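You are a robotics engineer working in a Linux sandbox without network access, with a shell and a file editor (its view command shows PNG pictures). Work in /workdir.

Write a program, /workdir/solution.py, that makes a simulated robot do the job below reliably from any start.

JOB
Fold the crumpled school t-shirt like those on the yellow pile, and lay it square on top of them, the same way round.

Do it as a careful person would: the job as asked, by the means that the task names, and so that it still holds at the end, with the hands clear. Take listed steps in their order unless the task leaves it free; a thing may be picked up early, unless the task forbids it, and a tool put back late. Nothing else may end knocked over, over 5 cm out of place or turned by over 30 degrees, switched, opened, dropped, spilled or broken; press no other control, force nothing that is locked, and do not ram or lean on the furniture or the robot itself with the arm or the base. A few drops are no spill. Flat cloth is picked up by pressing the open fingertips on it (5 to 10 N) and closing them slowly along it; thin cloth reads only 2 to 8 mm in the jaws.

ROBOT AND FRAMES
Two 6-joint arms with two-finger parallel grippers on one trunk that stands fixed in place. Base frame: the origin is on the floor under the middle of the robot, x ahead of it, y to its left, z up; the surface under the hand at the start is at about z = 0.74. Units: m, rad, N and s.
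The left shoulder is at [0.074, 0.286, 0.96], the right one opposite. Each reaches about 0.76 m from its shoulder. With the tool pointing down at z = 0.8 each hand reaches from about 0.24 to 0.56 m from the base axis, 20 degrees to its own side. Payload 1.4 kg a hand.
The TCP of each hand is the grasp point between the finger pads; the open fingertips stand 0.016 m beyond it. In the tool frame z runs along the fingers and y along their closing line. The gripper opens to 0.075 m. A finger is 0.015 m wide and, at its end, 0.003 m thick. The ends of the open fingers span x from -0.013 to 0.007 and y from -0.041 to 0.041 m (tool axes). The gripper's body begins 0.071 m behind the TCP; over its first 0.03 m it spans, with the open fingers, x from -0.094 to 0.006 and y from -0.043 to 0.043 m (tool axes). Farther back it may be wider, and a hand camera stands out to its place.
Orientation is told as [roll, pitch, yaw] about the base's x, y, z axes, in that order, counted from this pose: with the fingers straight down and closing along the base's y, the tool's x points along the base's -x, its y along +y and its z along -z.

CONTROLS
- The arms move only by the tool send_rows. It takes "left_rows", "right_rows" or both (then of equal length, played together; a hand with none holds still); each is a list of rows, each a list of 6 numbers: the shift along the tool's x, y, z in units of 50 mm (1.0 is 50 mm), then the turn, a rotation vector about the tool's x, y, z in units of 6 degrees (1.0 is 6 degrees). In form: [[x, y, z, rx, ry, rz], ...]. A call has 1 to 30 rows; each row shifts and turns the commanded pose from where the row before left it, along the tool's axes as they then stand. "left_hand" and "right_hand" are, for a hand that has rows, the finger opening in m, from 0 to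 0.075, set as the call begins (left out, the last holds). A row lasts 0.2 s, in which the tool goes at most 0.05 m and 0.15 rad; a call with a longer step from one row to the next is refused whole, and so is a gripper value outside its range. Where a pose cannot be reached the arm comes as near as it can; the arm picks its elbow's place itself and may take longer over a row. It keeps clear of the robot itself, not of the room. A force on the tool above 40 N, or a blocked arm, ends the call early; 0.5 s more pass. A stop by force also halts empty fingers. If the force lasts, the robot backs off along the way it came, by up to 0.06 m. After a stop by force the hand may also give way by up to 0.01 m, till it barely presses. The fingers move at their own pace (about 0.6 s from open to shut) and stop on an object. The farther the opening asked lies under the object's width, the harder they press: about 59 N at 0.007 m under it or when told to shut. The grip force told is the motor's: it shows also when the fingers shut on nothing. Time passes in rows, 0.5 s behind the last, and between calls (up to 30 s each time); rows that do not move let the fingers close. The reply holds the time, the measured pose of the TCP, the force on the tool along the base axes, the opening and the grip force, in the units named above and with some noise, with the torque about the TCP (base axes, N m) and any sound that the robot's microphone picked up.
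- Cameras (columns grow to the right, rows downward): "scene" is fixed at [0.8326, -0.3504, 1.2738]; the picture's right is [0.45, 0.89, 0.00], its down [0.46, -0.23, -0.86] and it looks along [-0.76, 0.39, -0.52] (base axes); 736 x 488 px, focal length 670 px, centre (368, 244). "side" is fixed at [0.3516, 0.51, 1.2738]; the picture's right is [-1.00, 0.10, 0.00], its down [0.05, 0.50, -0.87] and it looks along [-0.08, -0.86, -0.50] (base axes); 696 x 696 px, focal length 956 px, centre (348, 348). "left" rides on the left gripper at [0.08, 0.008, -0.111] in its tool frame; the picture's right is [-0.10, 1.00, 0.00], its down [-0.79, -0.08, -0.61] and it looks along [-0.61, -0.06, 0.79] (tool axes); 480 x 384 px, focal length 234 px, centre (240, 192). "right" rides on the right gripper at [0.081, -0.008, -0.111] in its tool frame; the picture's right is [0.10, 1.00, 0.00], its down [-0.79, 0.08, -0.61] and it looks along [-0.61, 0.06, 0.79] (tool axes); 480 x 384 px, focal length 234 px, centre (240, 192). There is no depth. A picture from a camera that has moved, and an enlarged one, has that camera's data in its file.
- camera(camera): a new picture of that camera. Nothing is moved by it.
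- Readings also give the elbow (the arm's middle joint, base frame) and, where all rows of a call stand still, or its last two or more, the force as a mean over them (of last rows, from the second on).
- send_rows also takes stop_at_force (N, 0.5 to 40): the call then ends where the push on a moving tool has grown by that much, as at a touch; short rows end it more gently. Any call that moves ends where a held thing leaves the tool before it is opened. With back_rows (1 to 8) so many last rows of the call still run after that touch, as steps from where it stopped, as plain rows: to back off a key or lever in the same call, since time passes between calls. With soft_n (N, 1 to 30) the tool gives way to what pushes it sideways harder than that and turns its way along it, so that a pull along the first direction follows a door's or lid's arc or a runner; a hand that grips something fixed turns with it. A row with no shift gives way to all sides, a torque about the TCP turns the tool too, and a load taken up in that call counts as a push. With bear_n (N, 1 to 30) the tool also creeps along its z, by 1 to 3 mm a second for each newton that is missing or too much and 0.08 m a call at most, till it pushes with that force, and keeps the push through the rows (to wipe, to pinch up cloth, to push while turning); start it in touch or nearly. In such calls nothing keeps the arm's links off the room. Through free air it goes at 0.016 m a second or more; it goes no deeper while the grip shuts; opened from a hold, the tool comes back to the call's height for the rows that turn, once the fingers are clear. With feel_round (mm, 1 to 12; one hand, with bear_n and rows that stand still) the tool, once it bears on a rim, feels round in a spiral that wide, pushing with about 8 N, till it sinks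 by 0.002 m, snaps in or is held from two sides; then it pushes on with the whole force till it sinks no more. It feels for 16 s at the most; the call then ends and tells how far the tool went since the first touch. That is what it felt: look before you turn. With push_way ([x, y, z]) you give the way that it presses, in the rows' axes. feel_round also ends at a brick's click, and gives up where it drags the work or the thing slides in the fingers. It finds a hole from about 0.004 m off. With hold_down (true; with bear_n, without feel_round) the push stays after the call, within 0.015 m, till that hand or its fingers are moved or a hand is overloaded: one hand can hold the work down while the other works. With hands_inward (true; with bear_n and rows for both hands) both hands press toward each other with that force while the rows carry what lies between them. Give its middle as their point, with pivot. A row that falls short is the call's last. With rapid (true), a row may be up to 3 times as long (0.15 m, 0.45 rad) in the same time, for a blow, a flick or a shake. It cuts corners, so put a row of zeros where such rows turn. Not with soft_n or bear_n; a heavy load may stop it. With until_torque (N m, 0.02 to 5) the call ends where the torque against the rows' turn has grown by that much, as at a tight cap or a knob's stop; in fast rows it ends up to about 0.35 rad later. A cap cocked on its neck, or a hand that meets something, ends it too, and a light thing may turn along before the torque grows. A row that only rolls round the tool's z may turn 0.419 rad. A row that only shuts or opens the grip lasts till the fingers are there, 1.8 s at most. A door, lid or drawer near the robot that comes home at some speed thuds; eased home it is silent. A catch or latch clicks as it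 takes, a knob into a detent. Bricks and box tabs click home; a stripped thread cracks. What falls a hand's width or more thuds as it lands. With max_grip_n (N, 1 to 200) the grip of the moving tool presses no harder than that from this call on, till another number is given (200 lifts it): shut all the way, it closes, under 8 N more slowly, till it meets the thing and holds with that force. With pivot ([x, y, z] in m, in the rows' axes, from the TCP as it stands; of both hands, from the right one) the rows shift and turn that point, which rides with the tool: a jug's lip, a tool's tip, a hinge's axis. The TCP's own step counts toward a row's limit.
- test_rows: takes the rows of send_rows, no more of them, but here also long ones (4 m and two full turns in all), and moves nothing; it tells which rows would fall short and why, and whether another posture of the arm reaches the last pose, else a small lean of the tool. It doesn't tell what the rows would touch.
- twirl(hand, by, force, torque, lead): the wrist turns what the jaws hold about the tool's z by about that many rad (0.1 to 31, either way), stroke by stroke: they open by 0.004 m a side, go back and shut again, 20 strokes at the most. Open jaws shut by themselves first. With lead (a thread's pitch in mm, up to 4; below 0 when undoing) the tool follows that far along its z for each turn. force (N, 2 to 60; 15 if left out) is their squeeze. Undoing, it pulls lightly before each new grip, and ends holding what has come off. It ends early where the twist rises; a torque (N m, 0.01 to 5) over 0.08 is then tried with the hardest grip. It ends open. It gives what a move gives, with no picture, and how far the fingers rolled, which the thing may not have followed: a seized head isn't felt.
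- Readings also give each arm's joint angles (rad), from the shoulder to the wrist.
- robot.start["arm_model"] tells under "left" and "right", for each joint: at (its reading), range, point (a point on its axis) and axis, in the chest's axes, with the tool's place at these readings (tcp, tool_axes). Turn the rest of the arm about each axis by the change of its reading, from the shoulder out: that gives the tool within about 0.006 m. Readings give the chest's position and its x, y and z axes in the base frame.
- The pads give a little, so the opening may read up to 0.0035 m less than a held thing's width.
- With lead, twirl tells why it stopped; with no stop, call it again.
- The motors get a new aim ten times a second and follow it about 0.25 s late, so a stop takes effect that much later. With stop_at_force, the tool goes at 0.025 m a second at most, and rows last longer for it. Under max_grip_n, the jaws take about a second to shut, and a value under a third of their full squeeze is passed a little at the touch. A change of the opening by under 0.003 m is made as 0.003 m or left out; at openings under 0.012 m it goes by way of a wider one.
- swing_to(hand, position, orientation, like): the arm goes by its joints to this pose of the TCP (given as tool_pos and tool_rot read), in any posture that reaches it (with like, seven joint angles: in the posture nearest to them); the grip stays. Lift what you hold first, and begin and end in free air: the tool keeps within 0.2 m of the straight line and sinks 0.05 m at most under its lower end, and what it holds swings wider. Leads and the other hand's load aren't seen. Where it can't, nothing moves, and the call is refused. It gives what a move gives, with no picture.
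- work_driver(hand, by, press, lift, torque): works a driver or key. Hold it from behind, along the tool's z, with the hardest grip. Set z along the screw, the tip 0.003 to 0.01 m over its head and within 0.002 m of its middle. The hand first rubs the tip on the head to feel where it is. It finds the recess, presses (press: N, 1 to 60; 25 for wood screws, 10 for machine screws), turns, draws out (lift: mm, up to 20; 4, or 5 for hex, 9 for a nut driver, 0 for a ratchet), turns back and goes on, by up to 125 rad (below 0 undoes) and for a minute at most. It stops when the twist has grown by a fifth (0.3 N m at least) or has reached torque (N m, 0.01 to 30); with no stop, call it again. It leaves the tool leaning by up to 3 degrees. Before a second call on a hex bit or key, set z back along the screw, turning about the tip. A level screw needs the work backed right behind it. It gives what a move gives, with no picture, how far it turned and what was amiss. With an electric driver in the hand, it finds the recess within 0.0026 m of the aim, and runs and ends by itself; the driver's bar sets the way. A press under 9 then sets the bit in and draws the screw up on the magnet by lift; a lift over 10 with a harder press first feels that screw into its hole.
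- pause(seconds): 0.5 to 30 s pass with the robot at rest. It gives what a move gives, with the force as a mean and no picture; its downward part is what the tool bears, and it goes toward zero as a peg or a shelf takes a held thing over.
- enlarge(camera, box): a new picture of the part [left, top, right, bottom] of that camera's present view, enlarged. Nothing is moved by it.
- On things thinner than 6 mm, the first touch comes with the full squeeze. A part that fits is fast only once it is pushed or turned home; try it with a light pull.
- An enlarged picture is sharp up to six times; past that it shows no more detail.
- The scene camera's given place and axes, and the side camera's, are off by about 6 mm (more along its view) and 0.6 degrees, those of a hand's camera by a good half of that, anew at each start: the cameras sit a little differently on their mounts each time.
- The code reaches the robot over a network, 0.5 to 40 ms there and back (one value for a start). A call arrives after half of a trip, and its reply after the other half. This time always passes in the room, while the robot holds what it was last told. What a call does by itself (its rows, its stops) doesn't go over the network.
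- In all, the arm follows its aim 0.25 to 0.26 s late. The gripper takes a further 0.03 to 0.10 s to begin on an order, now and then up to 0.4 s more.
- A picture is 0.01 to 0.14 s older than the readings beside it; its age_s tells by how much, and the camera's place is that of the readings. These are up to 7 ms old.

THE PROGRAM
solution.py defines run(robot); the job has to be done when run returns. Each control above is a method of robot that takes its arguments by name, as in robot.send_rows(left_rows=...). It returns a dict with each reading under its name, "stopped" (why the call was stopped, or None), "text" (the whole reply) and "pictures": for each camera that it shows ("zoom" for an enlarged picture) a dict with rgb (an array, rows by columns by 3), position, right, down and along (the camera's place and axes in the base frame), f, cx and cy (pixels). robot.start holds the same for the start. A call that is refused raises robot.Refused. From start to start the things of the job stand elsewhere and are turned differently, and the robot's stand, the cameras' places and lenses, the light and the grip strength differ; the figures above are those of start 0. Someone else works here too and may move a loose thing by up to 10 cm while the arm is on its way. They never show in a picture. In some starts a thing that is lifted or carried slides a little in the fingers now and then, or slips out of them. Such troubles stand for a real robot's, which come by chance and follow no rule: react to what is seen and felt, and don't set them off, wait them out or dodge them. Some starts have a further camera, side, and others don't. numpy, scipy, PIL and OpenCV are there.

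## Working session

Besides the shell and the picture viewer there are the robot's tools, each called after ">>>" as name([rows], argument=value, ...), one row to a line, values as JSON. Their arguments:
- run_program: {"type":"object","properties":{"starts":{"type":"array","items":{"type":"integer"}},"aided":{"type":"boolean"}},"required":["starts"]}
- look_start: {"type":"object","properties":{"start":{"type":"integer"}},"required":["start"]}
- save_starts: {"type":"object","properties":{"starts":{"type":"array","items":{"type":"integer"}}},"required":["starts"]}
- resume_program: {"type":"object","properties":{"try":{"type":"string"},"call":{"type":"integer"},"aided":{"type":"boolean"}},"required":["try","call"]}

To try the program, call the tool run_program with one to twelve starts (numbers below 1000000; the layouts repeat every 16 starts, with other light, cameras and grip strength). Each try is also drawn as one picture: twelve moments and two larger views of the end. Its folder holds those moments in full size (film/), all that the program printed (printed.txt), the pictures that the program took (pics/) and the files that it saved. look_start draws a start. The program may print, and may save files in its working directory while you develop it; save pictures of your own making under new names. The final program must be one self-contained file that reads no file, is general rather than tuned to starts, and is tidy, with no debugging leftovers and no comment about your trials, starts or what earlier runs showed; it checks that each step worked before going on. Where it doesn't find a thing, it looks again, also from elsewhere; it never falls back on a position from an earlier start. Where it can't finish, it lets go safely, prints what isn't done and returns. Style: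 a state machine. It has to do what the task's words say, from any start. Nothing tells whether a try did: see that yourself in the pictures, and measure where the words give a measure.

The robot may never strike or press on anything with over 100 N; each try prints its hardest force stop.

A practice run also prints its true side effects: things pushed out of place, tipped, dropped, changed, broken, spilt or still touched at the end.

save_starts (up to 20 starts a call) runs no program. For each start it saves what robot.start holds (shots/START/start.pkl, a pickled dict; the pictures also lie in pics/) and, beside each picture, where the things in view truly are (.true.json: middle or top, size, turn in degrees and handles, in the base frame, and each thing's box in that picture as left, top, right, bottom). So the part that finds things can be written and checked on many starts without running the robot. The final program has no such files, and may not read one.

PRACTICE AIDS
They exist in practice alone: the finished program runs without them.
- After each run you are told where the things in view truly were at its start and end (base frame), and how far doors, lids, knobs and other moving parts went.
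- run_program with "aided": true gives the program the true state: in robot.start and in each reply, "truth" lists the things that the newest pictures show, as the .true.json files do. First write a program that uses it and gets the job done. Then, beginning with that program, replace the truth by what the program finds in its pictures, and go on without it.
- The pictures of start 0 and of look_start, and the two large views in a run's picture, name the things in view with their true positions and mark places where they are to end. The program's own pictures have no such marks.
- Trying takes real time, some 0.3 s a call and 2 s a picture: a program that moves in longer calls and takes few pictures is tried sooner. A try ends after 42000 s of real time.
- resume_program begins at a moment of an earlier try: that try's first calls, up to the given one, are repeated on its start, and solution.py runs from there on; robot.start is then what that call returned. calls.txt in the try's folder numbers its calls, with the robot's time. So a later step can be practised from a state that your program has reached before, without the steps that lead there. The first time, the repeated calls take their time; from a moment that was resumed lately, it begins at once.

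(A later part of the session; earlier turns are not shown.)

```bash
cd /workdir; cat dev/src/10_arm.py dev/src/20_sight.py
```

```text
import cv2
import numpy as np
from scipy import ndimage, optimize
from scipy.spatial import distance
from scipy.spatial.transform import Rotation, Slerp

# ---------------------------------------------------------------- the arms

TABLE = 0.74
SIDE = {'left': 1.0, 'right': -1.0}
OTHER = {'left': 'right', 'right': 'left'}
UP = np.array([0.0, 0.0, 1.0])
DOWN = np.diag([-1.0, 1.0, -1.0])
UPPER, FORE, FORE_BEND, WRIST, HAND, HAND_OFFSET = 0.264, 0.2522, 0.240, 0.0739, 0.1665, 0.0436
LIMITS = np.array([[-2.0, -1.536, 0.0, -1.536, -1.536, -2.059], [2.0, 2.059, 2.75, 1.536, 1.536, 2.059]])
FINGERTIP = np.array([-0.003, 0.0, 0.016])
HAND_CAMERA = np.array([0.08, 0.0, -0.111])
SHELF = np.array([[-0.15, -0.445, 0.79], [0.172, 0.445, 0.872]])
OPEN = 0.075
# Spheres (tool axes, radius) that enclose the gripper and its camera.
GRIPPER_BALLS = np.array([[-0.004, 0, -0.004, 0.016], [-0.015, 0, -0.035, 0.028], [-0.022, 0.022, -0.08, 0.032],
                          [-0.022, -0.022, -0.08, 0.032], [-0.068, 0.022, -0.078, 0.03], [-0.068, -0.022, -0.078, 0.03],
                          [-0.044, 0, -0.125, 0.04], [0.03, 0, -0.118, 0.016], [0.083, 0, -0.116, 0.024]])
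# Spread of the arm's errors: six joint zeros, the wrist's give under the gripper's weight, the camera's mount.
ERROR_SPREAD = np.r_[np.radians([0.5, 0.25, 0.25, 2.7, 1.5, 2.1, 0.45]), [0.003] * 3, np.radians([0.28] * 3)]
MID_REACH = np.array([0.45, 0.3, 0.9])


def unit(v):
    v = np.asarray(v, float)
    return v / np.maximum(np.linalg.norm(v, axis=-1, keepdims=True), 1e-9)


def dot(a, b):
    return (a * b).sum(-1)


def heading(angle):
    return np.stack([np.cos(angle), np.sin(angle)], -1)


def bearing(v):
    return np.arctan2(v[..., 1], v[..., 0])


def across(v):
    return np.stack([-v[..., 1], v[..., 0]], -1)


def wrap(angle, period=2 * np.pi):
    return (angle + period / 2) % period - period / 2


def at(xy, z):
    xy = np.asarray(xy, float)[..., :2]
    return np.concatenate([xy, np.broadcast_to(np.asarray(z, float), xy.shape[:-1])[..., None]], -1)


def turn(vector):
    vector = np.asarray(vector, float)
    return Rotation.from_rotvec(vector.reshape(-1, 3)).as_matrix().reshape(vector.shape + (3,))


def shoulder_axis(hand):
    return np.array([0.06, 0.3 * SIDE[hand], 0.96])


def posed(yaw, lean=(0.0, 0.0)):
    """Fingers down and turned by yaw, then swung by the length of lean towards its direction."""
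    yaw = np.asarray(yaw, float)
    return turn(at(-across(np.asarray(lean, float)), 0.0)) @ turn(yaw[..., None] * UP) @ DOWN


def forward(hand, q):
    """Tool place and axes for joint angles, with the joints' places and axes."""
    out, side = at(heading(q[..., 0]), 0.0), at(across(heading(q[..., 0])), 0.0)

    def link(angle):
        return np.sin(angle)[..., None] * out + np.cos(angle)[..., None] * UP

    pitch = q[..., 1:4].sum(-1)
    base = shoulder_axis(hand) + 0 * out
    shoulder = base + 0.02 * out
    elbow = shoulder + UPPER * link(q[..., 1])
    wrist = elbow + FORE * link(q[..., 1] + q[..., 2] - FORE_BEND)
    centre = wrist + WRIST * link(pitch)
    hinge = link(pitch + np.pi / 2)
    z = np.cos(q[..., 4:5]) * link(pitch) + np.sin(q[..., 4:5]) * side
    x = np.cos(q[..., 5:6]) * hinge + np.sin(q[..., 5:6]) * np.cross(z, hinge)
    places = np.stack([base, shoulder, elbow, wrist, centre, centre], -2)
    axes = np.stack([UP + 0 * out, side, side, side, hinge, z], -2)
    return centre + HAND * z + HAND_OFFSET * x, np.stack([x, np.cross(z, x), z], -1), places, axes


def inverse(hand, p, R):
    """Joint angles for a tool pose, and how far they stay inside the arm's range."""
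    x, z = R[..., 0], R[..., 2]
    w = p - HAND * z - HAND_OFFSET * x - shoulder_axis(hand)
    swing = bearing(w)
    out, side = at(heading(swing), 0.0), at(across(heading(swing)), 0.0)
    pitch = wrap(np.arctan2(dot(z, out), z[..., 2]) - 2.2) + 2.2
    r = np.hypot(w[..., 0], w[..., 1]) - 0.02 - WRIST * np.sin(pitch)
    h = w[..., 2] - WRIST * np.cos(pitch)
    span = np.hypot(r, h)
    bend = np.arccos(np.clip((span ** 2 - UPPER ** 2 - FORE ** 2) / (2 * UPPER * FORE), -1, 1))
    shoulder = np.arctan2(r, h) - np.arctan2(FORE * np.sin(bend), UPPER + FORE * np.cos(bend))
    hinge = np.cos(pitch)[..., None] * out - np.sin(pitch)[..., None] * UP
    q = np.stack([swing, shoulder, bend + FORE_BEND, pitch - shoulder - bend - FORE_BEND,
                  np.arcsin(np.clip(dot(z, side), -1, 1)), np.arctan2(dot(np.cross(hinge, x), z), dot(hinge, x))], -1)
    inside = np.minimum(q - LIMITS[0], LIMITS[1] - q).min(-1)
    return q, np.minimum(inside, 10 * (UPPER + FORE - span))


def balls(hand, q):
    """Centres and radii of spheres that enclose the arm; the gripper's come first."""
    p, R, places, axes = forward(hand, q)
    shoulder, elbow, wrist, centre = (places[..., k, :] for k in (1, 2, 3, 4))
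    links = [centre, centre - 0.05 * axes[..., 4, :], (wrist + centre) / 2]
    links += [wrist + (elbow - wrist) * s for s in np.linspace(0, 1, 6)]
    links += [elbow + (shoulder - elbow) * s for s in np.linspace(0.2, 1.3, 6)]
    gripper = p[..., None, :] + np.einsum('...ij,kj->...ki', R, GRIPPER_BALLS[:, :3])
    return (np.concatenate([gripper, np.stack(links, -2)], -2),
            np.r_[GRIPPER_BALLS[:, 3], [0.043] * 3, [0.048] * 6, [0.04] * 6])


def gap_between(one, two):
    apart = np.linalg.norm(one[0][..., :, None, :] - two[0][..., None, :, :], axis=-1)
    return (apart - one[1][:, None] - two[1]).min((-1, -2))


def own_gap(hand, q):
    """Least distance of the hand from the shelf, the mast, the table and its own upper arm."""
    centres, radii = balls(hand, q)
    near, size = centres[..., :12, :], radii[:12]
    shelf = np.linalg.norm(np.maximum(np.maximum(SHELF[0] - near, near - SHELF[1]), 0), axis=-1) - size
    mast = np.linalg.norm(centres[..., :2] - [-0.03, 0.0], axis=-1) - radii - 0.03
    table = near[..., 2:, 2] - size[2:] - TABLE
    arm = gap_between((centres[..., :9, :], radii[:9]), (centres[..., 15:, :], radii[15:]))
    return np.minimum(np.minimum(shelf.min(-1), mast.min(-1)), np.minimum(table.min(-1), arm))


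def shelf_distance(xy):
    return np.linalg.norm(np.maximum(np.maximum(SHELF[0, :2] - xy, xy - SHELF[1, :2]), 0), axis=-1)


def strain(hand, tips):
    """How hard fingertip places are for a hand: nothing when they are easy, and steeply rising beyond its reach."""
    radius, height = np.linalg.norm(tips[..., :2] - shoulder_axis(hand)[:2], axis=-1), tips[..., 2] - TABLE
    farthest = np.interp(height, [0, 0.05, 0.1, 0.3, 0.45, 0.6], [0.68, 0.72, 0.75, 0.76, 0.72, 0.62])
    faults = (radius - farthest, np.interp(height, [0.3, 0.5], [0.18, 0.225]) - radius,
              np.interp(height, [0.1, 0.3], [0.065, 0.035]) - shelf_distance(tips[..., :2]))
    return np.maximum(radius - 0.5, 0) ** 2 + 10 * np.maximum(faults, 0).sum(0)


def joint_effects(hand, p, R):
    """How an error of each joint, and the wrist's give, shift and turn the tool."""
    _, _, places, axes = forward(hand, inverse(hand, p, R)[0])
    effects = np.concatenate([np.cross(axes, p[..., None, :] - places), axes], -1)
    lever = places[..., 4, :] + 0.047 * R[..., 2] - places[..., 3, :]
    torque = dot(axes[..., 3, :], np.cross(lever, -11.8 * UP))
    return np.concatenate([effects, effects[..., 3:4, :] * torque[..., None, None]], -2)


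def error_basis(hand, p, R):
    """How each of the arm's errors shifts and turns the tool (or its camera); at mid reach its place reads true."""
    joints = joint_effects(hand, p, R)
    joints[..., :3] -= joint_effects(hand, MID_REACH * [1, SIDE[hand], 1], DOWN)[:, :3]
    tool = np.swapaxes(R, -1, -2)
    mount = np.concatenate([np.concatenate([tool, 0 * tool], -1),
                            np.concatenate([np.cross(tool, -(R @ HAND_CAMERA)[..., None, :]), tool], -1)], -2)
    return np.swapaxes(np.concatenate([joints, mount], -2), -1, -2)


class Arm:
    """One arm: its commanded pose, and the map between poses as read and true fingertip poses."""

    def __init__(self, hand, reading):
        self.hand = hand
        self.errors = np.zeros(len(ERROR_SPREAD))
        self.note(reading)
        self.aim = self.read
        self.unsure = True
        self.holding = False
        self.white = None

    def note(self, reading):
        angles = reading[self.hand + '_tool_rot']
        self.read = np.array(reading[self.hand + '_tool_pos']), Rotation.from_euler('xyz', angles).as_matrix() @ DOWN
        self.width = reading[self.hand + '_width']

    def _offset(self, p, R):
        return error_basis(self.hand, p, R)[..., :7] @ self.errors[:7]

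    def true(self, p, R):
        d = self._offset(p, R)
        R = turn(d[..., 3:]) @ R
        return p + d[..., :3] + R @ FINGERTIP, R

    def command(self, tip, R):
        p = tip - R @ FINGERTIP
        aim = p, R
        for _ in range(2):
            d = self._offset(*aim)
            aim = p - d[..., :3], turn(-d[..., 3:]) @ R
        return aim

    def solve(self, tip, R):
        """Joint angles for true fingertip poses and their slack: below zero a pose cannot be taken."""
        tip, R = np.broadcast_arrays(tip[..., None], R)
        q, inside = inverse(self.hand, *self.command(tip[..., 0], R))
        return q, np.minimum(inside - 0.05, 10 * own_gap(self.hand, q))

    @property
    def pose(self):
        return self.true(*self.aim)

    @property
    def tip(self):
        return self.true(*self.read)[0]

    @property
    def joints(self):
        return inverse(self.hand, *self.aim)[0]

    @property
    def balls(self):
        return balls(self.hand, self.joints)

    def axes_along(self, first, tips, yaws, firm):
        """Tool axes for a path, and their cost: within reach, changing and leaning little, and near these yaws."""
        leans, turns = (np.radians(a.ravel()) for a in np.meshgrid(np.arange(-24, 91, 8), np.arange(-120, 121, 15)))
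        outward = unit(tips[:, :2] - shoulder_axis(self.hand)[:2])
        options = posed(np.asarray(yaws)[:, None] + turns, outward[:, None] * leans[:, None])
        joints, slack = self.solve(tips[:, None], options)
        costs = 100 * np.maximum(0.02 - slack, 0) + 0.15 * leans ** 2 + np.reshape(firm, (-1, 1)) * turns ** 2
        totals, before, choices = np.zeros(1), self.solve(tips[0], first)[0][None], []
        for q, cost in zip(joints, costs):
            steps = totals[:, None] + 2 * distance.cdist(before[:, 3:], q[:, 3:], 'sqeuclidean')
            choices.append(steps.argmin(0))
            totals, before = steps.min(0) + cost, q
        picks = [totals.argmin()]
        for choice in choices[:0:-1]:
            picks.append(choice[picks[-1]])
        return options[np.arange(len(tips)), picks[::-1]], totals.min()

# ---------------------------------------------------------------- pictures and maps

# The open gripper in the left hand's picture, in focal lengths from the centre; mirrored for the right.
GRIPPER_OUTLINE = (np.array([(172, 154), (188, 164), (190, 294), (228, 292), (230, 266), (294, 262), (285, 152),
                             (301, 144), (440, 272), (424, 320), (396, 420), (98, 420), (102, 342), (50, 284)])
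                   - [240, 192]) / 233.6


def disc(radius):
    size = 2 * int(round(radius)) + 1
    return cv2.getStructuringElement(cv2.MORPH_ELLIPSE, (size, size))


def grown(mask, radius):
    """The mask widened by so many cells, or narrowed for a radius below zero."""
    change = cv2.dilate if radius > 0 else cv2.erode
    return change(mask.astype(np.uint8), disc(abs(radius))) > 0


def blur(image, sigma):
    return cv2.GaussianBlur(image.astype(np.float32), (0, 0), sigma)


class Grid:
    """Square cells over a part of the table; rows run along x and columns along y."""

    def __init__(self, low, high, cell):
        self.low, self.cell = np.array(low, float), cell
        self.shape = tuple(np.ceil((np.array(high) - self.low) / cell).astype(int))
        self.xy = self.place(np.moveaxis(np.indices(self.shape), 0, -1))

    def place(self, index):
        return self.low + np.asarray(index) * self.cell

    def index(self, xy):
        return (np.asarray(xy)[..., :2] - self.low) / self.cell

    def sample(self, layer, xy, order=1):
        return ndimage.map_coordinates(layer.astype(np.float32), np.moveaxis(self.index(xy), -1, 0), order=order)

    def fill(self, polygon):
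        mask = np.zeros(self.shape, np.uint8)
        cv2.fillPoly(mask, [np.round(self.index(polygon)[:, ::-1] * 16).astype(np.int32)], 1, shift=4)
        return mask > 0

    def outline(self, mask):
        contours = cv2.findContours(mask.astype(np.uint8), cv2.RETR_EXTERNAL, cv2.CHAIN_APPROX_NONE)[0]
        return self.place(max(contours, key=cv2.contourArea)[:, 0, ::-1])


class View:
    """A hand camera's picture, with the pixels that show cloth and those that the robot hides."""

    def __init__(self, hand, picture, arms):
        self.hand, self.read = hand, arms[hand].read
        self.rgb = np.asarray(picture['rgb'])
        self.f, self.centre = picture['f'], np.array([picture['cx'], picture['cy']]) - 0.5
        self.given = np.array(picture['position']), np.array([picture[k] for k in ('right', 'down', 'along')])
        self.basis = error_basis(hand, *self.read)
        self.correct(self.basis @ arms[hand].errors)
        self.clear = self._unhidden(arms[OTHER[hand]])

    def correct(self, offset):
        self.offset = offset
        R = turn(offset[3:])
        self.pivot = self.read[0] + offset[:3]
        self.position, self.axes = self.pivot + R @ (self.given[0] - self.read[0]), self.given[1] @ R.T

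    def project(self, points):
        local = (points - self.position) @ self.axes.T
        depth = np.maximum(local[..., 2:], 1e-3)
        return self.centre + self.f * local[..., :2] / depth

    def ground(self, pixels, z=TABLE):
        rays = at((pixels - self.centre) / self.f, 1.0) @ self.axes
        return self.position + rays * (z - self.position[2]) / rays[..., 2:]

    def flat(self, layer, grid, z=TABLE):
        pixels = self.project(at(grid.xy, z)).astype(np.float32)
        return cv2.remap(layer.astype(np.float32), pixels, None, cv2.INTER_LINEAR)

    def quality(self, grid, z=TABLE):
        """For each cell, the squared sine of the angle under which it is seen; zero where it is not."""
        rays = at(grid.xy, z) - self.position
        return rays[..., 2] ** 2 / dot(rays, rays) * (self.flat(self.clear, grid, z) > 0.99)

    def _unhidden(self, other):
        hidden = np.zeros(self.rgb.shape[:2], np.uint8)
        outline = self.centre + self.f * GRIPPER_OUTLINE * [SIDE[self.hand], 1]
        cv2.fillPoly(hidden, [outline.astype(np.int32)], 1)
        centres, radii = balls(other.hand, inverse(other.hand, *other.read)[0])
        ring = at(heading(np.linspace(0, 2 * np.pi, 12, endpoint=False)), 0.0)
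        shell = np.r_[ring, np.roll(ring, 1, 1), np.roll(ring, 2, 1)]
        solids = [centre + shell * (radius + 0.012) for centre, radius in zip(centres, radii)]
        solids.append(np.stack(np.meshgrid(*np.linspace(*SHELF, 12).T), -1).reshape(-1, 3))
        for points in solids:
            points = points[(points - self.position) @ self.axes[2] > 0.03]
            if len(points) > 2:
                cv2.fillConvexPoly(hidden, cv2.convexHull(self.project(points).astype(np.int32)), 1)
        hidden[[0, -1]] = hidden[:, [0, -1]] = 1
        return hidden == 0

    def classify(self, white):
        self.colour = (blur(self.rgb, 0.7) + 2) / white
        red, green, blue = np.moveaxis(self.colour, -1, 0)
        self.light = self.colour.mean(-1)
        self.pale = self.colour.min(-1) > 0.72 * self.colour.max(-1)
        self.cloth = (blue < 0.72 * green) & (green > 0.68 * red) & (self.light > 0.06)
        self.badge = (green > 1.1 * red) & (blue < 0.85 * green) & (self.light > 0.15)
        self.cloth |= self.badge

    def grain(self, grid):
        """The faint mottling of the bare table, seen from above, and where it was seen."""
        bare = self.clear & ~grown(self.cloth, 5)
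        bare &= grown(grown(self.pale & (self.light > 0.58), 3), -7)
        seen = (self.flat(bare, grid) > 0.99).astype(np.float32)
        level = self.flat(np.log(self.rgb.mean(-1) + 3), grid) * seen
        wide = blur(seen, 6) + 1e-6
        fine = (blur(level, 1.2) / (blur(seen, 1.2) + 1e-6) - blur(level, 6) / wide) * seen
        return np.clip((fine - blur(fine, 6) / wide) * seen, -0.03, 0.03), seen


def table_white(views):
    """The table's colour as one camera shows it: that of the brightest pale pixels in its views."""
    pixels = np.concatenate([view.rgb[view.clear][::7] for view in views]) + 2.0
    pixels = pixels[pixels.min(1) > 0.55 * pixels.max(1)]
    light = pixels.mean(1)
    return np.median(pixels[light > 0.8 * np.percentile(light, 98)], 0).astype(np.float32)


def match_grain(one, two, half=14, reach=24):
    """Cells of two views that show the same patch of the table."""
    box, pairs = (2 * half, 2 * half), []
    usable = (cv2.blur(one[1], box) > 0.8) & (cv2.blur(two[1], box) > 0.5)
    edge = half + reach
    usable[:edge] = usable[-edge:] = usable[:, :edge] = usable[:, -edge:] = False
    for i, j in np.argwhere(usable[::half, ::half]) * half:
        patch = one[0][i - half:i + half, j - half:j + half]
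        if (np.abs(patch) > 0.0299).mean() > 0.03:
            continue
        score = cv2.matchTemplate(two[0][i - edge:i + edge, j - edge:j + edge], patch, cv2.TM_CCORR_NORMED)
        _, best, _, (u, v) = cv2.minMaxLoc(score)
        if best > 0.55 and 0 < min(u, v) and max(u, v) < 2 * reach:
            before, after = score[[v - 1, v], [u, u - 1]], score[[v + 1, v], [u, u + 1]]
            shift = np.array([v, u]) - reach + 0.5 * (before - after) / (before + after - 2 * best - 1e-9)
            pairs.append([i, j, i + shift[0], j + shift[1]])
    if len(pairs) < 4:
        return np.zeros((0, 4))
    pairs = np.array(pairs) - 0.5
    model, agreed = cv2.estimateAffinePartial2D(pairs[:, :2].copy(), pairs[:, 2:].copy(), ransacReprojThreshold=2.5)
    if model is None or agreed.sum() < 4:
        return np.zeros((0, 4))
    return pairs[agreed[:, 0] > 0]


def ground_with_slope(view, pixels):
    """Where pixels meet the table, and how that changes with the view's offset."""
    points = view.ground(pixels)
    rays = points - view.position
    slide = np.concatenate([np.broadcast_to(np.eye(2), (len(points), 2, 2)), -(rays[:, :2] / rays[:, 2:])[..., None]], 2)
    swing = np.swapaxes(np.cross(np.eye(3), (points - view.pivot)[:, None]), 1, 2)
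    return points[:, :2], np.concatenate([slide, slide @ swing], 2)


def calibrate(views, arms, grid):
    """Fit both arms' errors so that all views agree on the table; returns the table points they agree on."""
    count = len(ERROR_SPREAD)
    basis = np.zeros((6 * len(views), 2 * count))
    for k, view in enumerate(views):
        first = count * (view.hand == 'right')
        basis[6 * k:6 * k + 6, first:first + count] = view.basis
    spread = np.tile(ERROR_SPREAD, 2) ** 2
    play = np.tile([0.0008] * 3 + [0.0035] * 3, len(views)) ** 2
    prior = np.linalg.inv(basis * spread @ basis.T + np.diag(play))
    offsets = np.concatenate([view.offset for view in views])
    for _ in range(2):
        grains = [view.grain(grid) for view in views]
        links = []
        for i, j in zip(*np.triu_indices(len(views), 1)):
            pairs = match_grain(grains[i], grains[j])
            if len(pairs):
                links.append((i, j, views[i].project(at(grid.place(pairs[:, :2]), TABLE)),
                              views[j].project(at(grid.place(pairs[:, 2:]), TABLE))))
        for step in range(8):
            normal, pull, agreed = prior.copy(), prior @ offsets, [np.zeros((0, 2))]
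            for i, j, one, two in links:
                (a, slope_a), (b, slope_b) = ground_with_slope(views[i], one), ground_with_slope(views[j], two)
                miss = np.linalg.norm(a - b, axis=1)
                weight = 1 / (1 + (miss / max(0.002, 0.02 * 0.5 ** step)) ** 2) / 0.003 ** 2
                slope, rows = np.concatenate([slope_a, -slope_b], 2), np.r_[6 * i:6 * i + 6, 6 * j:6 * j + 6]
                normal[np.ix_(rows, rows)] += np.einsum('n,nia,nib->ab', weight, slope, slope)
                pull[rows] += np.einsum('n,nia,ni->a', weight, slope, a - b)
                agreed.append(a[miss < 0.003] if np.median(miss) < 0.003 else a[:0])
            offsets = offsets - np.linalg.solve(normal, pull)
            for view, offset in zip(views, offsets.reshape(-1, 6)):
                view.correct(offset)
    errors = spread * (basis.T @ prior @ offsets)
    arms['left'].errors, arms['right'].errors = errors[:count], errors[count:]
    return np.concatenate(agreed)


class Map:
    """What several views show at one height, seen from above: cloth is what all of them take for cloth."""

    def __init__(self, views, grid, z=TABLE + 0.004):
        self.grid, self.views = grid, views
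        self.seen = np.zeros(grid.shape, bool)
        bare, best = np.zeros(grid.shape, bool), np.zeros(grid.shape)
        self.colour, self.badge = np.zeros(grid.shape + (3,), np.float32), np.zeros(grid.shape, bool)
        for view in views:
            quality = view.quality(grid, z)
            seen = quality > 0.06
            self.seen |= seen
            bare |= seen & (view.flat(view.cloth, grid, z) < 0.5)
            better = seen & (quality > best)
            best[better] = quality[better]
            self.colour[better] = view.flat(view.colour, grid, z)[better]
            self.badge |= seen & (view.flat(view.badge, grid, z) > 0.5)
        self.cloth = grown(grown(self.seen & ~bare, -1), 1)
        self.badge &= self.cloth

    def blobs(self, least=0.006):
        labels, count = ndimage.label(grown(self.cloth, 1))
        masks = [ndimage.binary_fill_holes(self.cloth & (labels == k + 1)) for k in range(count)
                 if (labels == k + 1).sum() * self.grid.cell ** 2 > least]
        return sorted(masks, key=np.sum, reverse=True)
```

```bash
cd /workdir; cat dev/src/25_scene.py dev/src/30_move.py
```

```text
# ---------------------------------------------------------------- the table and the pile

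ROOM = Grid((0.0, -1.0), (1.05, 1.0), 0.003)


def around(centre, reach, cell=0.002):
    return Grid(np.asarray(centre)[:2] - reach, np.asarray(centre)[:2] + reach, cell)


def find_table(views, agreed):
    """Cells of the table's top, and those among them on which nothing but cloth lies."""
    votes = weight = 0
    for view in views:
        quality = view.quality(ROOM)
        votes = votes + quality * view.flat(view.cloth | view.pale & (view.light > 0.6), ROOM)
        weight = weight + quality
    labels, count = ndimage.label(grown(grown(votes > 0.55 * weight + 0.01, -4), 4))
    hits = np.bincount(ROOM.sample(labels, agreed, 0).astype(int), minlength=count + 2)
    bare = labels == 1 + np.argmax(hits[1:])
    table = ROOM.fill(cv2.convexHull(ROOM.outline(bare).astype(np.float32))[:, 0])
    return table, bare


def find_room(table, bare, cloth):
    """The free part of the table: bare or under the shirt, and a hand's width from other things."""
    free = bare | grown(cloth, 17) & table
    things = grown(table & ~free & (shelf_distance(ROOM.xy) > 0.06), -10)
    return grown(grown(free, 5), -5) & ~grown(things, 25)


def depth_in(mask, grid):
    """How far each cell lies inside a mask; below zero outside it."""
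    return grid.cell * (ndimage.distance_transform_edt(mask) - ndimage.distance_transform_edt(~mask))


class Frame:
    """A place and a direction on the table; its coordinates run along that way and to the left of it."""

    def __init__(self, origin, way):
        self.origin, self.way = np.array(origin, float), unit(way)
        self.axes = np.array([self.way, across(self.way)])

    def place(self, local):
        return self.origin + np.asarray(local) @ self.axes

    def above(self, local):
        """Points in the air from two coordinates and a height over the table."""
        local = np.asarray(local, float)
        return at(self.place(local[..., :2]), TABLE + local[..., 2])

    def local(self, xy):
        return (np.asarray(xy)[..., :2] - self.origin) @ self.axes.T


def beaded(corners, step=0.01):
    """Evenly spaced points along a chain of corners."""
    lengths = np.r_[0, np.cumsum(np.linalg.norm(np.diff(corners, axis=0), axis=1))]
    return np.stack([np.interp(np.arange(0, lengths[-1], step), lengths, column) for column in corners.T], -1)


def find_site(room, footprint, routes, liked=0.0, leeway=60):
    """The frame in which a footprint lies on the free table and the hands follow their routes most easily."""
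    origins = ROOM.xy[::4, ::4][(room[::4, ::4] > 0.02) & (ROOM.xy[::4, ::4, 0] < 0.7)]
    footprint, best = beaded(np.r_[footprint, footprint[:1]], 0.05), (np.inf, None)
    footprint = np.r_[footprint, (footprint[::3] + footprint.mean(0)) / 2]
    for offset in np.radians(np.arange(-leeway, leeway + 1, 10)):
        frame = Frame((0, 0), heading(liked + offset))
        margins = ROOM.sample(room, origins[:, None] + frame.place(footprint), 0)
        costs = 0.03 * offset ** 2 + (4 * np.maximum(0.008 - margins, 0) + 0.03 * np.maximum(0.04 - margins, 0)).sum(1)
        for hand, points in routes.items():
            costs += strain(hand, at(origins, 0.0)[:, None] + frame.above(points)).sum(1)
        if costs.min() < best[0]:
            best = costs.min(), Frame(origins[costs.argmin()], frame.way)
    return best[1], best[0]


class Packet:
    """A folded shirt seen from above: its middle, the way its collar points, and its length and width."""

    def __init__(self, chart, mask):
        grid = chart.grid
        self.outline = grid.outline(mask)
        cells = grid.xy[mask]
        angles = np.radians(np.arange(0, 90, 0.5))
        along, sideways = cells[::3] @ heading(angles).T, cells[::3] @ across(heading(angles)).T
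        spans = [np.percentile(side, [2, 98], axis=0) for side in (along, sideways)]
        sizes = np.array([span[1] - span[0] for span in spans]) / 0.96
        best = np.argmin(sizes.prod(0))
        axes = np.array([heading(angles[best]), across(heading(angles[best]))])
        self.centre = np.array([span[:, best].mean() for span in spans]) @ axes
        longer = np.argmax(sizes[:, best])
        self.length, self.width = sizes[longer, best], sizes[1 - longer, best]
        self.fullness = len(cells) * grid.cell ** 2 / (self.length * self.width)
        badge = grown(grown(chart.badge & mask, -0.008 / grid.cell), 0.008 / grid.cell)
        self.badge = grid.xy[badge].mean(0) if badge.any() else None
        self.way = axes[longer]
        if self.badge is not None and (self.badge - self.centre) @ self.way > 0:
            self.way = -self.way

    def place(self, along, sideways=0.0):
        return self.centre + np.multiply.outer(along, self.way) + np.multiply.outer(sideways, across(self.way))

    def corners(self, margin=0.0):
        return self.place(np.array([1, 1, -1, -1]) * (self.length / 2 + margin),
                          np.array([1, -1, -1, 1]) * (self.width / 2 + margin))


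def badge_height(views, centre):
    """The height at which the views agree best on where the badge is."""
    grid = around(centre, 0.14, 0.004)
    heights, scores = np.arange(TABLE + 0.01, TABLE + 0.11, 0.003), []
    for z in heights:
        badges = np.array([view.flat(view.badge & view.clear, grid, z) for view in views])
        badges = badges[badges.sum((1, 2)) > 25]
        scores.append((badges.sum(0) ** 2).sum() / badges.sum() if len(badges) > 1 else 0)
    return heights[np.argmax(scores)] if max(scores) > 1.3 else None


def find_stack(views, centre, top):
    """The outline of what lies stacked up to a height, its sides left out."""
    grid = around(centre, 0.24)
    chart = Map(views, grid, top - 0.004)
    chart.cloth &= Map(views, grid, TABLE + 0.008).cloth
    blobs = chart.blobs()
    if not blobs:
        return None
    stack = Packet(chart, min(blobs, key=lambda blob: np.linalg.norm(grid.xy[blob].mean(0) - centre)))
    stack.top, stack.chart = top, chart
    return stack


def find_pile(views, table):
    """The full rectangle with a badge on top among the patches of cloth."""
    chart = Map(views, ROOM, TABLE + 0.02)
    chart.cloth &= table
    stacks = []
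    for blob in chart.blobs(0.015):
        centre = ROOM.xy[blob].mean(0)
        stacks.append(find_stack(views, centre, badge_height(views, centre) or TABLE + 0.04))
    stacks = [stack for stack in stacks if stack and stack.fullness > 0.9]
    return max(stacks, key=lambda stack: stack.fullness + 0.1 * (stack.badge is not None), default=None)

# ---------------------------------------------------------------- moving


class Setback(Exception):
    """A step did not work out; the job lets go and takes stock anew."""


class Hands:
    """Moves both arms along true fingertip poses and takes their pictures."""

    def __init__(self, robot):
        self.robot = robot
        self.arms = {hand: Arm(hand, robot.start) for hand in SIDE}
        self.lookouts = {}

    def __getitem__(self, hand):
        return self.arms[hand]

    def send(self, aims, grip=None, touching=False, **options):
        """Play commanded poses, one a row, and check that whatever was held still is."""
        length = len(next(iter(aims.values()))[0])
        for first in range(0, length, 30):
            call = dict(options)
            for hand, (places, axes) in aims.items():
                arm = self.arms[hand]
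                p = np.r_[[arm.aim[0]], places[first:first + 30]]
                R = np.r_[[arm.aim[1]], axes[first:first + 30]]
                shifts = np.einsum('nji,nj->ni', R[:-1], np.diff(p, axis=0)) / 0.05
                turns = Rotation.from_matrix(np.swapaxes(R[:-1], 1, 2) @ R[1:]).as_rotvec() / np.radians(6)
                call[hand + '_rows'] = np.hstack([shifts, turns]).tolist()
                if grip and hand in grip:
                    call[hand + '_hand'] = float(grip[hand])
                    arm.holding &= grip[hand] == 0
                arm.aim = p[-1], R[-1]
            reply = self.robot.send_rows(**call)
            for arm in self.arms.values():
                arm.note(reply)
            short = any('out of reach' in key for key in reply)
            missed = max(np.linalg.norm(self.arms[hand].aim[0] - self.arms[hand].read[0]) for hand in aims)
            self.trace_call(call, reply)  # DEV
            for hand in aims:
                self._follow(self.arms[hand], short or bool(reply['stopped']), touching)
            if any(arm.holding and arm.width < 0.0006 for arm in self.arms.values()):
                raise Setback('the shirt slipped from the fingers')
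            if reply['stopped']:
                raise Setback('a move was stopped: %s' % reply['stopped'])
            if short and (missed > 0.03 or first + 30 < length):
                raise Setback('a move fell short')

    @staticmethod
    def _follow(arm, cut_short, touching):
        """Keep the commanded pose in step with the robot's, which a stop or a push shifts."""
        if touching and not cut_short:
            arm.unsure = True
            return
        share = 1.0 if cut_short or arm.unsure else 0.4
        lag = Rotation.from_matrix(arm.read[1] @ arm.aim[1].T).as_rotvec()
        arm.aim = arm.aim[0] + share * (arm.read[0] - arm.aim[0]), turn(share * lag) @ arm.aim[1]
        arm.unsure = cut_short

    def play(self, aims, step=0.048, swing=0.145, hold=0, **options):
        """Follow commanded poses, equally many for each hand, at an even pace."""
        paths, costs = {}, []
        for hand, (places, axes) in aims.items():
            aim = self.arms[hand].aim
            paths[hand] = places, turns = np.r_[[aim[0]], places], Rotation.from_matrix(np.r_[[aim[1]], axes])
            costs += [np.linalg.norm(np.diff(places, axis=0), axis=1) / step,
                      (turns[:-1].inv() * turns[1:]).magnitude() / swing]
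        clock = np.r_[0, np.cumsum(np.max(costs, 0) + 1e-6)]
        ticks = np.r_[np.linspace(0, clock[-1], int(np.ceil(clock[-1])) + 1)[1:], [clock[-1]] * hold]
        return self.send({hand: (np.stack([np.interp(ticks, clock, column) for column in places.T], -1),
                                 Slerp(clock, turns)(ticks).as_matrix())
                          for hand, (places, turns) in paths.items()}, **options)

    def glide(self, paths, **options):
        """Follow true fingertip poses."""
        return self.play({hand: self.arms[hand].command(np.reshape(tips, (-1, 3)), np.reshape(axes, (-1, 3, 3)))
                          for hand, (tips, axes) in paths.items()}, **options)

    def shift(self, moves, **options):
        """Shift hands without turning them."""
        return self.play({hand: ((self.arms[hand].aim[0] + move)[None], self.arms[hand].aim[1][None])
                          for hand, move in moves.items()}, **options)

    def stay(self, hands, rows=1, **options):
        return self.send({hand: tuple(np.repeat(part[None], rows, 0) for part in self.arms[hand].aim)
                          for hand in hands}, **options)

    def course(self, hand, pose, points, turns=0.0, firm=0.3):
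        """Fingertip poses from a pose through points, at each turned by so much since the start, and their cost."""
        points = np.r_[[pose[0]], np.reshape(points, (-1, 3))]
        turns = np.r_[0, turns * np.linspace(0, 1, len(points))[1:] if np.isscalar(turns) else turns]
        marks = np.linspace(0, len(points) - 1, 3 * len(points) - 2)[1:]
        path = np.stack([np.interp(marks, np.arange(len(points)), column) for column in np.c_[points, turns].T], -1)
        axes, cost = self.arms[hand].axes_along(pose[1], path[:, :3], yaw_of(pose[1]) + path[:, 3], firm)
        return (path[:, :3], axes), cost

    def carry(self, routes, turns=0.0, firm=0.3, **options):
        """Take the fingertips through points, turning the tools by turns and leaning them as the reach asks."""
        self.glide({hand: self.course(hand, self.arms[hand].pose, points, turns, firm)[0]
                    for hand, points in routes.items()}, **options)

    def stretch(self, longest):
        """Draw the hands apart step by step till the cloth holds them back; returns the length between them."""
        left, right = self.arms['left'], self.arms['right']
        line = unit(left.tip - right.tip)
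        lag = 0.0
        while lag < 0.014 and np.linalg.norm(left.tip - right.tip) < longest:
            self.carry({hand: self.arms[hand].pose[0] + 0.018 * side * line for hand, side in SIDE.items()}, touching=True)
            lag = (left.aim[0] - left.read[0] - right.aim[0] + right.read[0]) @ line
        left.unsure = right.unsure = False
        return np.linalg.norm(left.tip - right.tip) - 0.3 * lag

    def travel(self, goals, **options):
        """Go by the joints to joint angles, through free air and clear of the other arm."""
        shares = np.linspace(0, 1, 17)[1:, None]
        ways = {hand: self.arms[hand].joints + shares * (q - self.arms[hand].joints) for hand, q in goals.items()}
        bodies = [balls(hand, ways[hand]) if hand in ways else self.arms[hand].balls for hand in SIDE]
        present = gap_between(self.arms['left'].balls, self.arms['right'].balls)
        gaps = gap_between(*bodies)
        if gaps[:-1].min() < min(0.01, present - 0.003, gaps[-1] - 0.003):
            self.trace('travel conflict', gaps.round(3))  # DEV
            self.stand_aside([hand for hand in SIDE if not self.arms[hand].holding])
            for hand, q in goals.items():
                self._swing({hand: q}, **options)
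        else:
            self._swing(goals, **options)

    def _swing(self, goals, **options):
        aims = {}
        for hand, q in goals.items():
            start = self.arms[hand].joints
            places, axes = forward(hand, start + np.linspace(0, 1, 13)[1:, None] * (q - start))[:2]
            places[:, 2] = np.maximum(places[:, 2], min(self.arms[hand].aim[0][2], places[-1, 2]))
            aims[hand] = places, axes
        self.play(aims, step=0.07, swing=0.26, rapid=True, **options)

    def stand_aside(self, hands):
        """Park empty hands high up before their own shoulders."""
        self.rise(hands)
        self._swing({hand: np.array([0.15 * SIDE[hand], 0.0, 1.75, 1.35, 0.0, 0.0]) for hand in hands})

    def rise(self, hands, height=TABLE + 0.11, **options):
        """Lift hands straight out of the cloth."""
        low = [hand for hand in hands if self.arms[hand].pose[0][2] < height - 0.01]
        if low:
            self.carry({hand: at(self.arms[hand].pose[0], height) for hand in low}, **options)

    def let_go(self, hands, opening=0.03):
        self.stay(hands, grip={hand: opening for hand in hands}, touching=True)
        self.rise(hands)

    def view(self, hand):
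        view = View(hand, self.robot.camera(camera=hand)['pictures'][hand], self.arms)
        if self.arms[hand].white is not None:
            view.classify(self.arms[hand].white)
        return view

    def _lookouts(self, hand):
        """Many high postures of an arm, with the place and axes of its camera."""
        if hand not in self.lookouts:
            q = np.random.default_rng(0).uniform([-1.1, -0.5, 0.6, 0.9, -0.6, -1.95], [1.1, 0.9, 1.9, 1.46, 0.6, 1.95],
                                                 (9000, 6))
            p, R = forward(hand, q)[:2]
            good = (p[:, 2] > TABLE + 0.2) & (R[:, 2, 2] < -0.7) & (own_gap(hand, q) > 0.02) & (np.abs(p[:, 1]) < 0.66)
            side = SIDE[hand]
            axes = np.array([[-0.1 * side, 0.995, 0], [-0.785, -0.079 * side, -0.615], [-0.612, -0.061 * side, 0.789]])
            self.lookouts[hand] = q[good], p[good] + R[good] @ HAND_CAMERA, axes @ np.swapaxes(R[good], 1, 2)
        return self.lookouts[hand]

    def _best_lookout(self, hand, points, known, other, taken):
        """The posture whose picture adds the most to what is known of these points."""
        q, places, axes = self._lookouts(hand)
        rays = points - places[:, None]
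        local = rays @ np.swapaxes(axes, 1, 2)
        cells = np.clip(local[..., :2] / np.maximum(local[..., 2:], 1e-3) * [SIDE[hand], 1] * 50 + 60, 0, 119).astype(int)
        clear = np.zeros((120, 120), np.uint8)
        clear[23:98, 13:108] = 1
        cv2.fillPoly(clear, [(GRIPPER_OUTLINE * 50 + 60).astype(np.int32)], 0)
        quality = grown(clear, -3)[cells[..., 1], cells[..., 0]] * (0.4 - 0.6 * unit(rays)[..., 2] ** 3)
        effort = np.abs(q - self.arms[hand].joints).max(1)
        for view in taken:
            effort += 10 * (np.linalg.norm(places - view.position, axis=1) < 0.1)
        order = np.argsort(0.03 * effort - np.maximum(quality - known, 0).mean(1))[:150]
        ways, room = unit(rays[order]), other[0] - places[order, None]
        hidden = (np.linalg.norm(np.cross(ways[:, :, None], room[:, None]), axis=-1) < other[1] + 0.015).any(-1)
        quality = quality[order] * ~hidden
        score = np.maximum(quality - known, 0).mean(1) - 0.03 * effort[order]
        score += 10 * np.minimum(gap_between(balls(hand, q[order]), other) - 0.04, 0)
        return q[order[np.argmax(score)]], quality[np.argmax(score)]

    def look(self, points, hands=tuple(SIDE), rounds=3, least=1):
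        """Views from empty hands that together show these points."""
        self.rise(hands)
        known, views = np.zeros(len(points)), []
        for _ in range(rounds):
            goals, expected = {}, known
            for hand in sorted(hands, key=lambda name: -SIDE[name] * points[:, 1].mean()):
                other = OTHER[hand]
                if other in goals:
                    body = balls(other, goals[other])
                elif other in hands:
                    body = balls(other, np.array([0.15 * SIDE[other], 0.0, 1.75, 1.35, 0.0, 0.0]))
                else:
                    body = self.arms[other].balls
                goals[hand], quality = self._best_lookout(hand, points, 0.8 * expected, body, views)
                expected = np.maximum(expected, quality)
            self.travel(goals, grip={hand: OPEN for hand in hands}, hold=1)
            for hand in hands:
                view = self.view(hand)
                views.append(view)
                shown = ndimage.map_coordinates(view.clear, view.project(points)[:, ::-1].T, order=0)
                known = np.maximum(known, shown * (0.4 - 0.6 * unit(points - view.position)[:, 2] ** 3))
            if (known > 0.45).mean() >= 0.97 and len(views) >= least:
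                break
        return views

    def pinch_poses(self, hand, spot, closing=None, z=TABLE, slant=0.0):
        """Tool axes that reach a spot with both fingertips level, the best first, and their costs."""
        yaws = np.radians(np.arange(0, 360, 15)) + (0 if closing is None else bearing(closing))
        yaws, leans = (a.ravel() for a in np.meshgrid(yaws, np.radians(np.arange(-45, 46, 5))))
        R = posed(yaws, heading(yaws) * leans[:, None])
        q, slack = self.arms[hand].solve(at(spot, z), R)
        slack = np.minimum(slack, self.arms[hand].solve(at(spot, z + 0.07), R)[1])
        cost = leans ** 2 * 2 + 0.1 * q[:, 5] ** 2
        if closing is not None:
            cost += wrap(yaws + np.pi / 2 - bearing(closing), np.pi) ** 2 / max(slant, 1e-3) ** 2
        order = np.argsort(cost)
        order = order[(slack[order] > 0) & (cost[order] < 20)]
        return R[order], q[order], cost[order]

    def pinch_pair(self, grips):
        """The best tool axes for both hands at their (spot, way inwards) with the arms apart, and the cost."""
        options = [[part[:40] for part in self.pinch_poses(hand, grips[hand][0], across(grips[hand][1]), slant=0.6)]
                   for hand in SIDE]
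        (left, left_joints, left_costs), (right, right_joints, right_costs) = options
        if not len(left) or not len(right):
            return None, np.inf
        gaps = gap_between(balls('left', left_joints[:, None]), balls('right', right_joints[None]))
        costs = np.where(gaps > 0.012, left_costs[:, None] + right_costs + 20 * np.maximum(0.04 - gaps, 0), np.inf)
        i, j = np.unravel_index(costs.argmin(), costs.shape)
        return {'left': (grips['left'][0], left[i]), 'right': (grips['right'][0], right[j])}, costs[i, j]

    def pinch(self, grasps, opening=0.04, force=6, z=TABLE, top=0.025):
        """Press open fingertips on the cloth at each (spot, axes) and close them along it."""
        self.rise(list(grasps), z + 0.07)
        above = {hand: self.arms[hand].solve(at(spot, z + 0.07), R)[0] for hand, (spot, R) in grasps.items()}
        self.travel(above, grip={hand: opening for hand in grasps})
        self.glide({hand: ([at(spot, z + top), at(spot, z + 0.005)], [R, R]) for hand, (spot, R) in grasps.items()},
                   step=0.025, touching=True)
        for hand, (spot, R) in grasps.items():
            way = (R.T @ -UP).tolist()
            self.stay([hand], 2, bear_n=force, push_way=way, touching=True)
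            self.stay([hand], grip={hand: 0.0}, bear_n=force, push_way=way, touching=True)
            arm = self.arms[hand]
            arm.aim = at(arm.aim[0], arm.read[0][2] - 0.001 * force), arm.aim[1]
            arm.holding = arm.width > 0.0008
        if not all(self.arms[hand].holding for hand in grasps):
            raise Setback('the fingers shut on nothing')


def yaw_of(R):
    """The yaw of tool axes once their lean is taken out."""
    axis = np.cross(R[:, 2], -UP)
    upright = turn(unit(axis) * np.arctan2(np.linalg.norm(axis), -R[2, 2])) @ R
    return bearing(-upright[:, 0])
```

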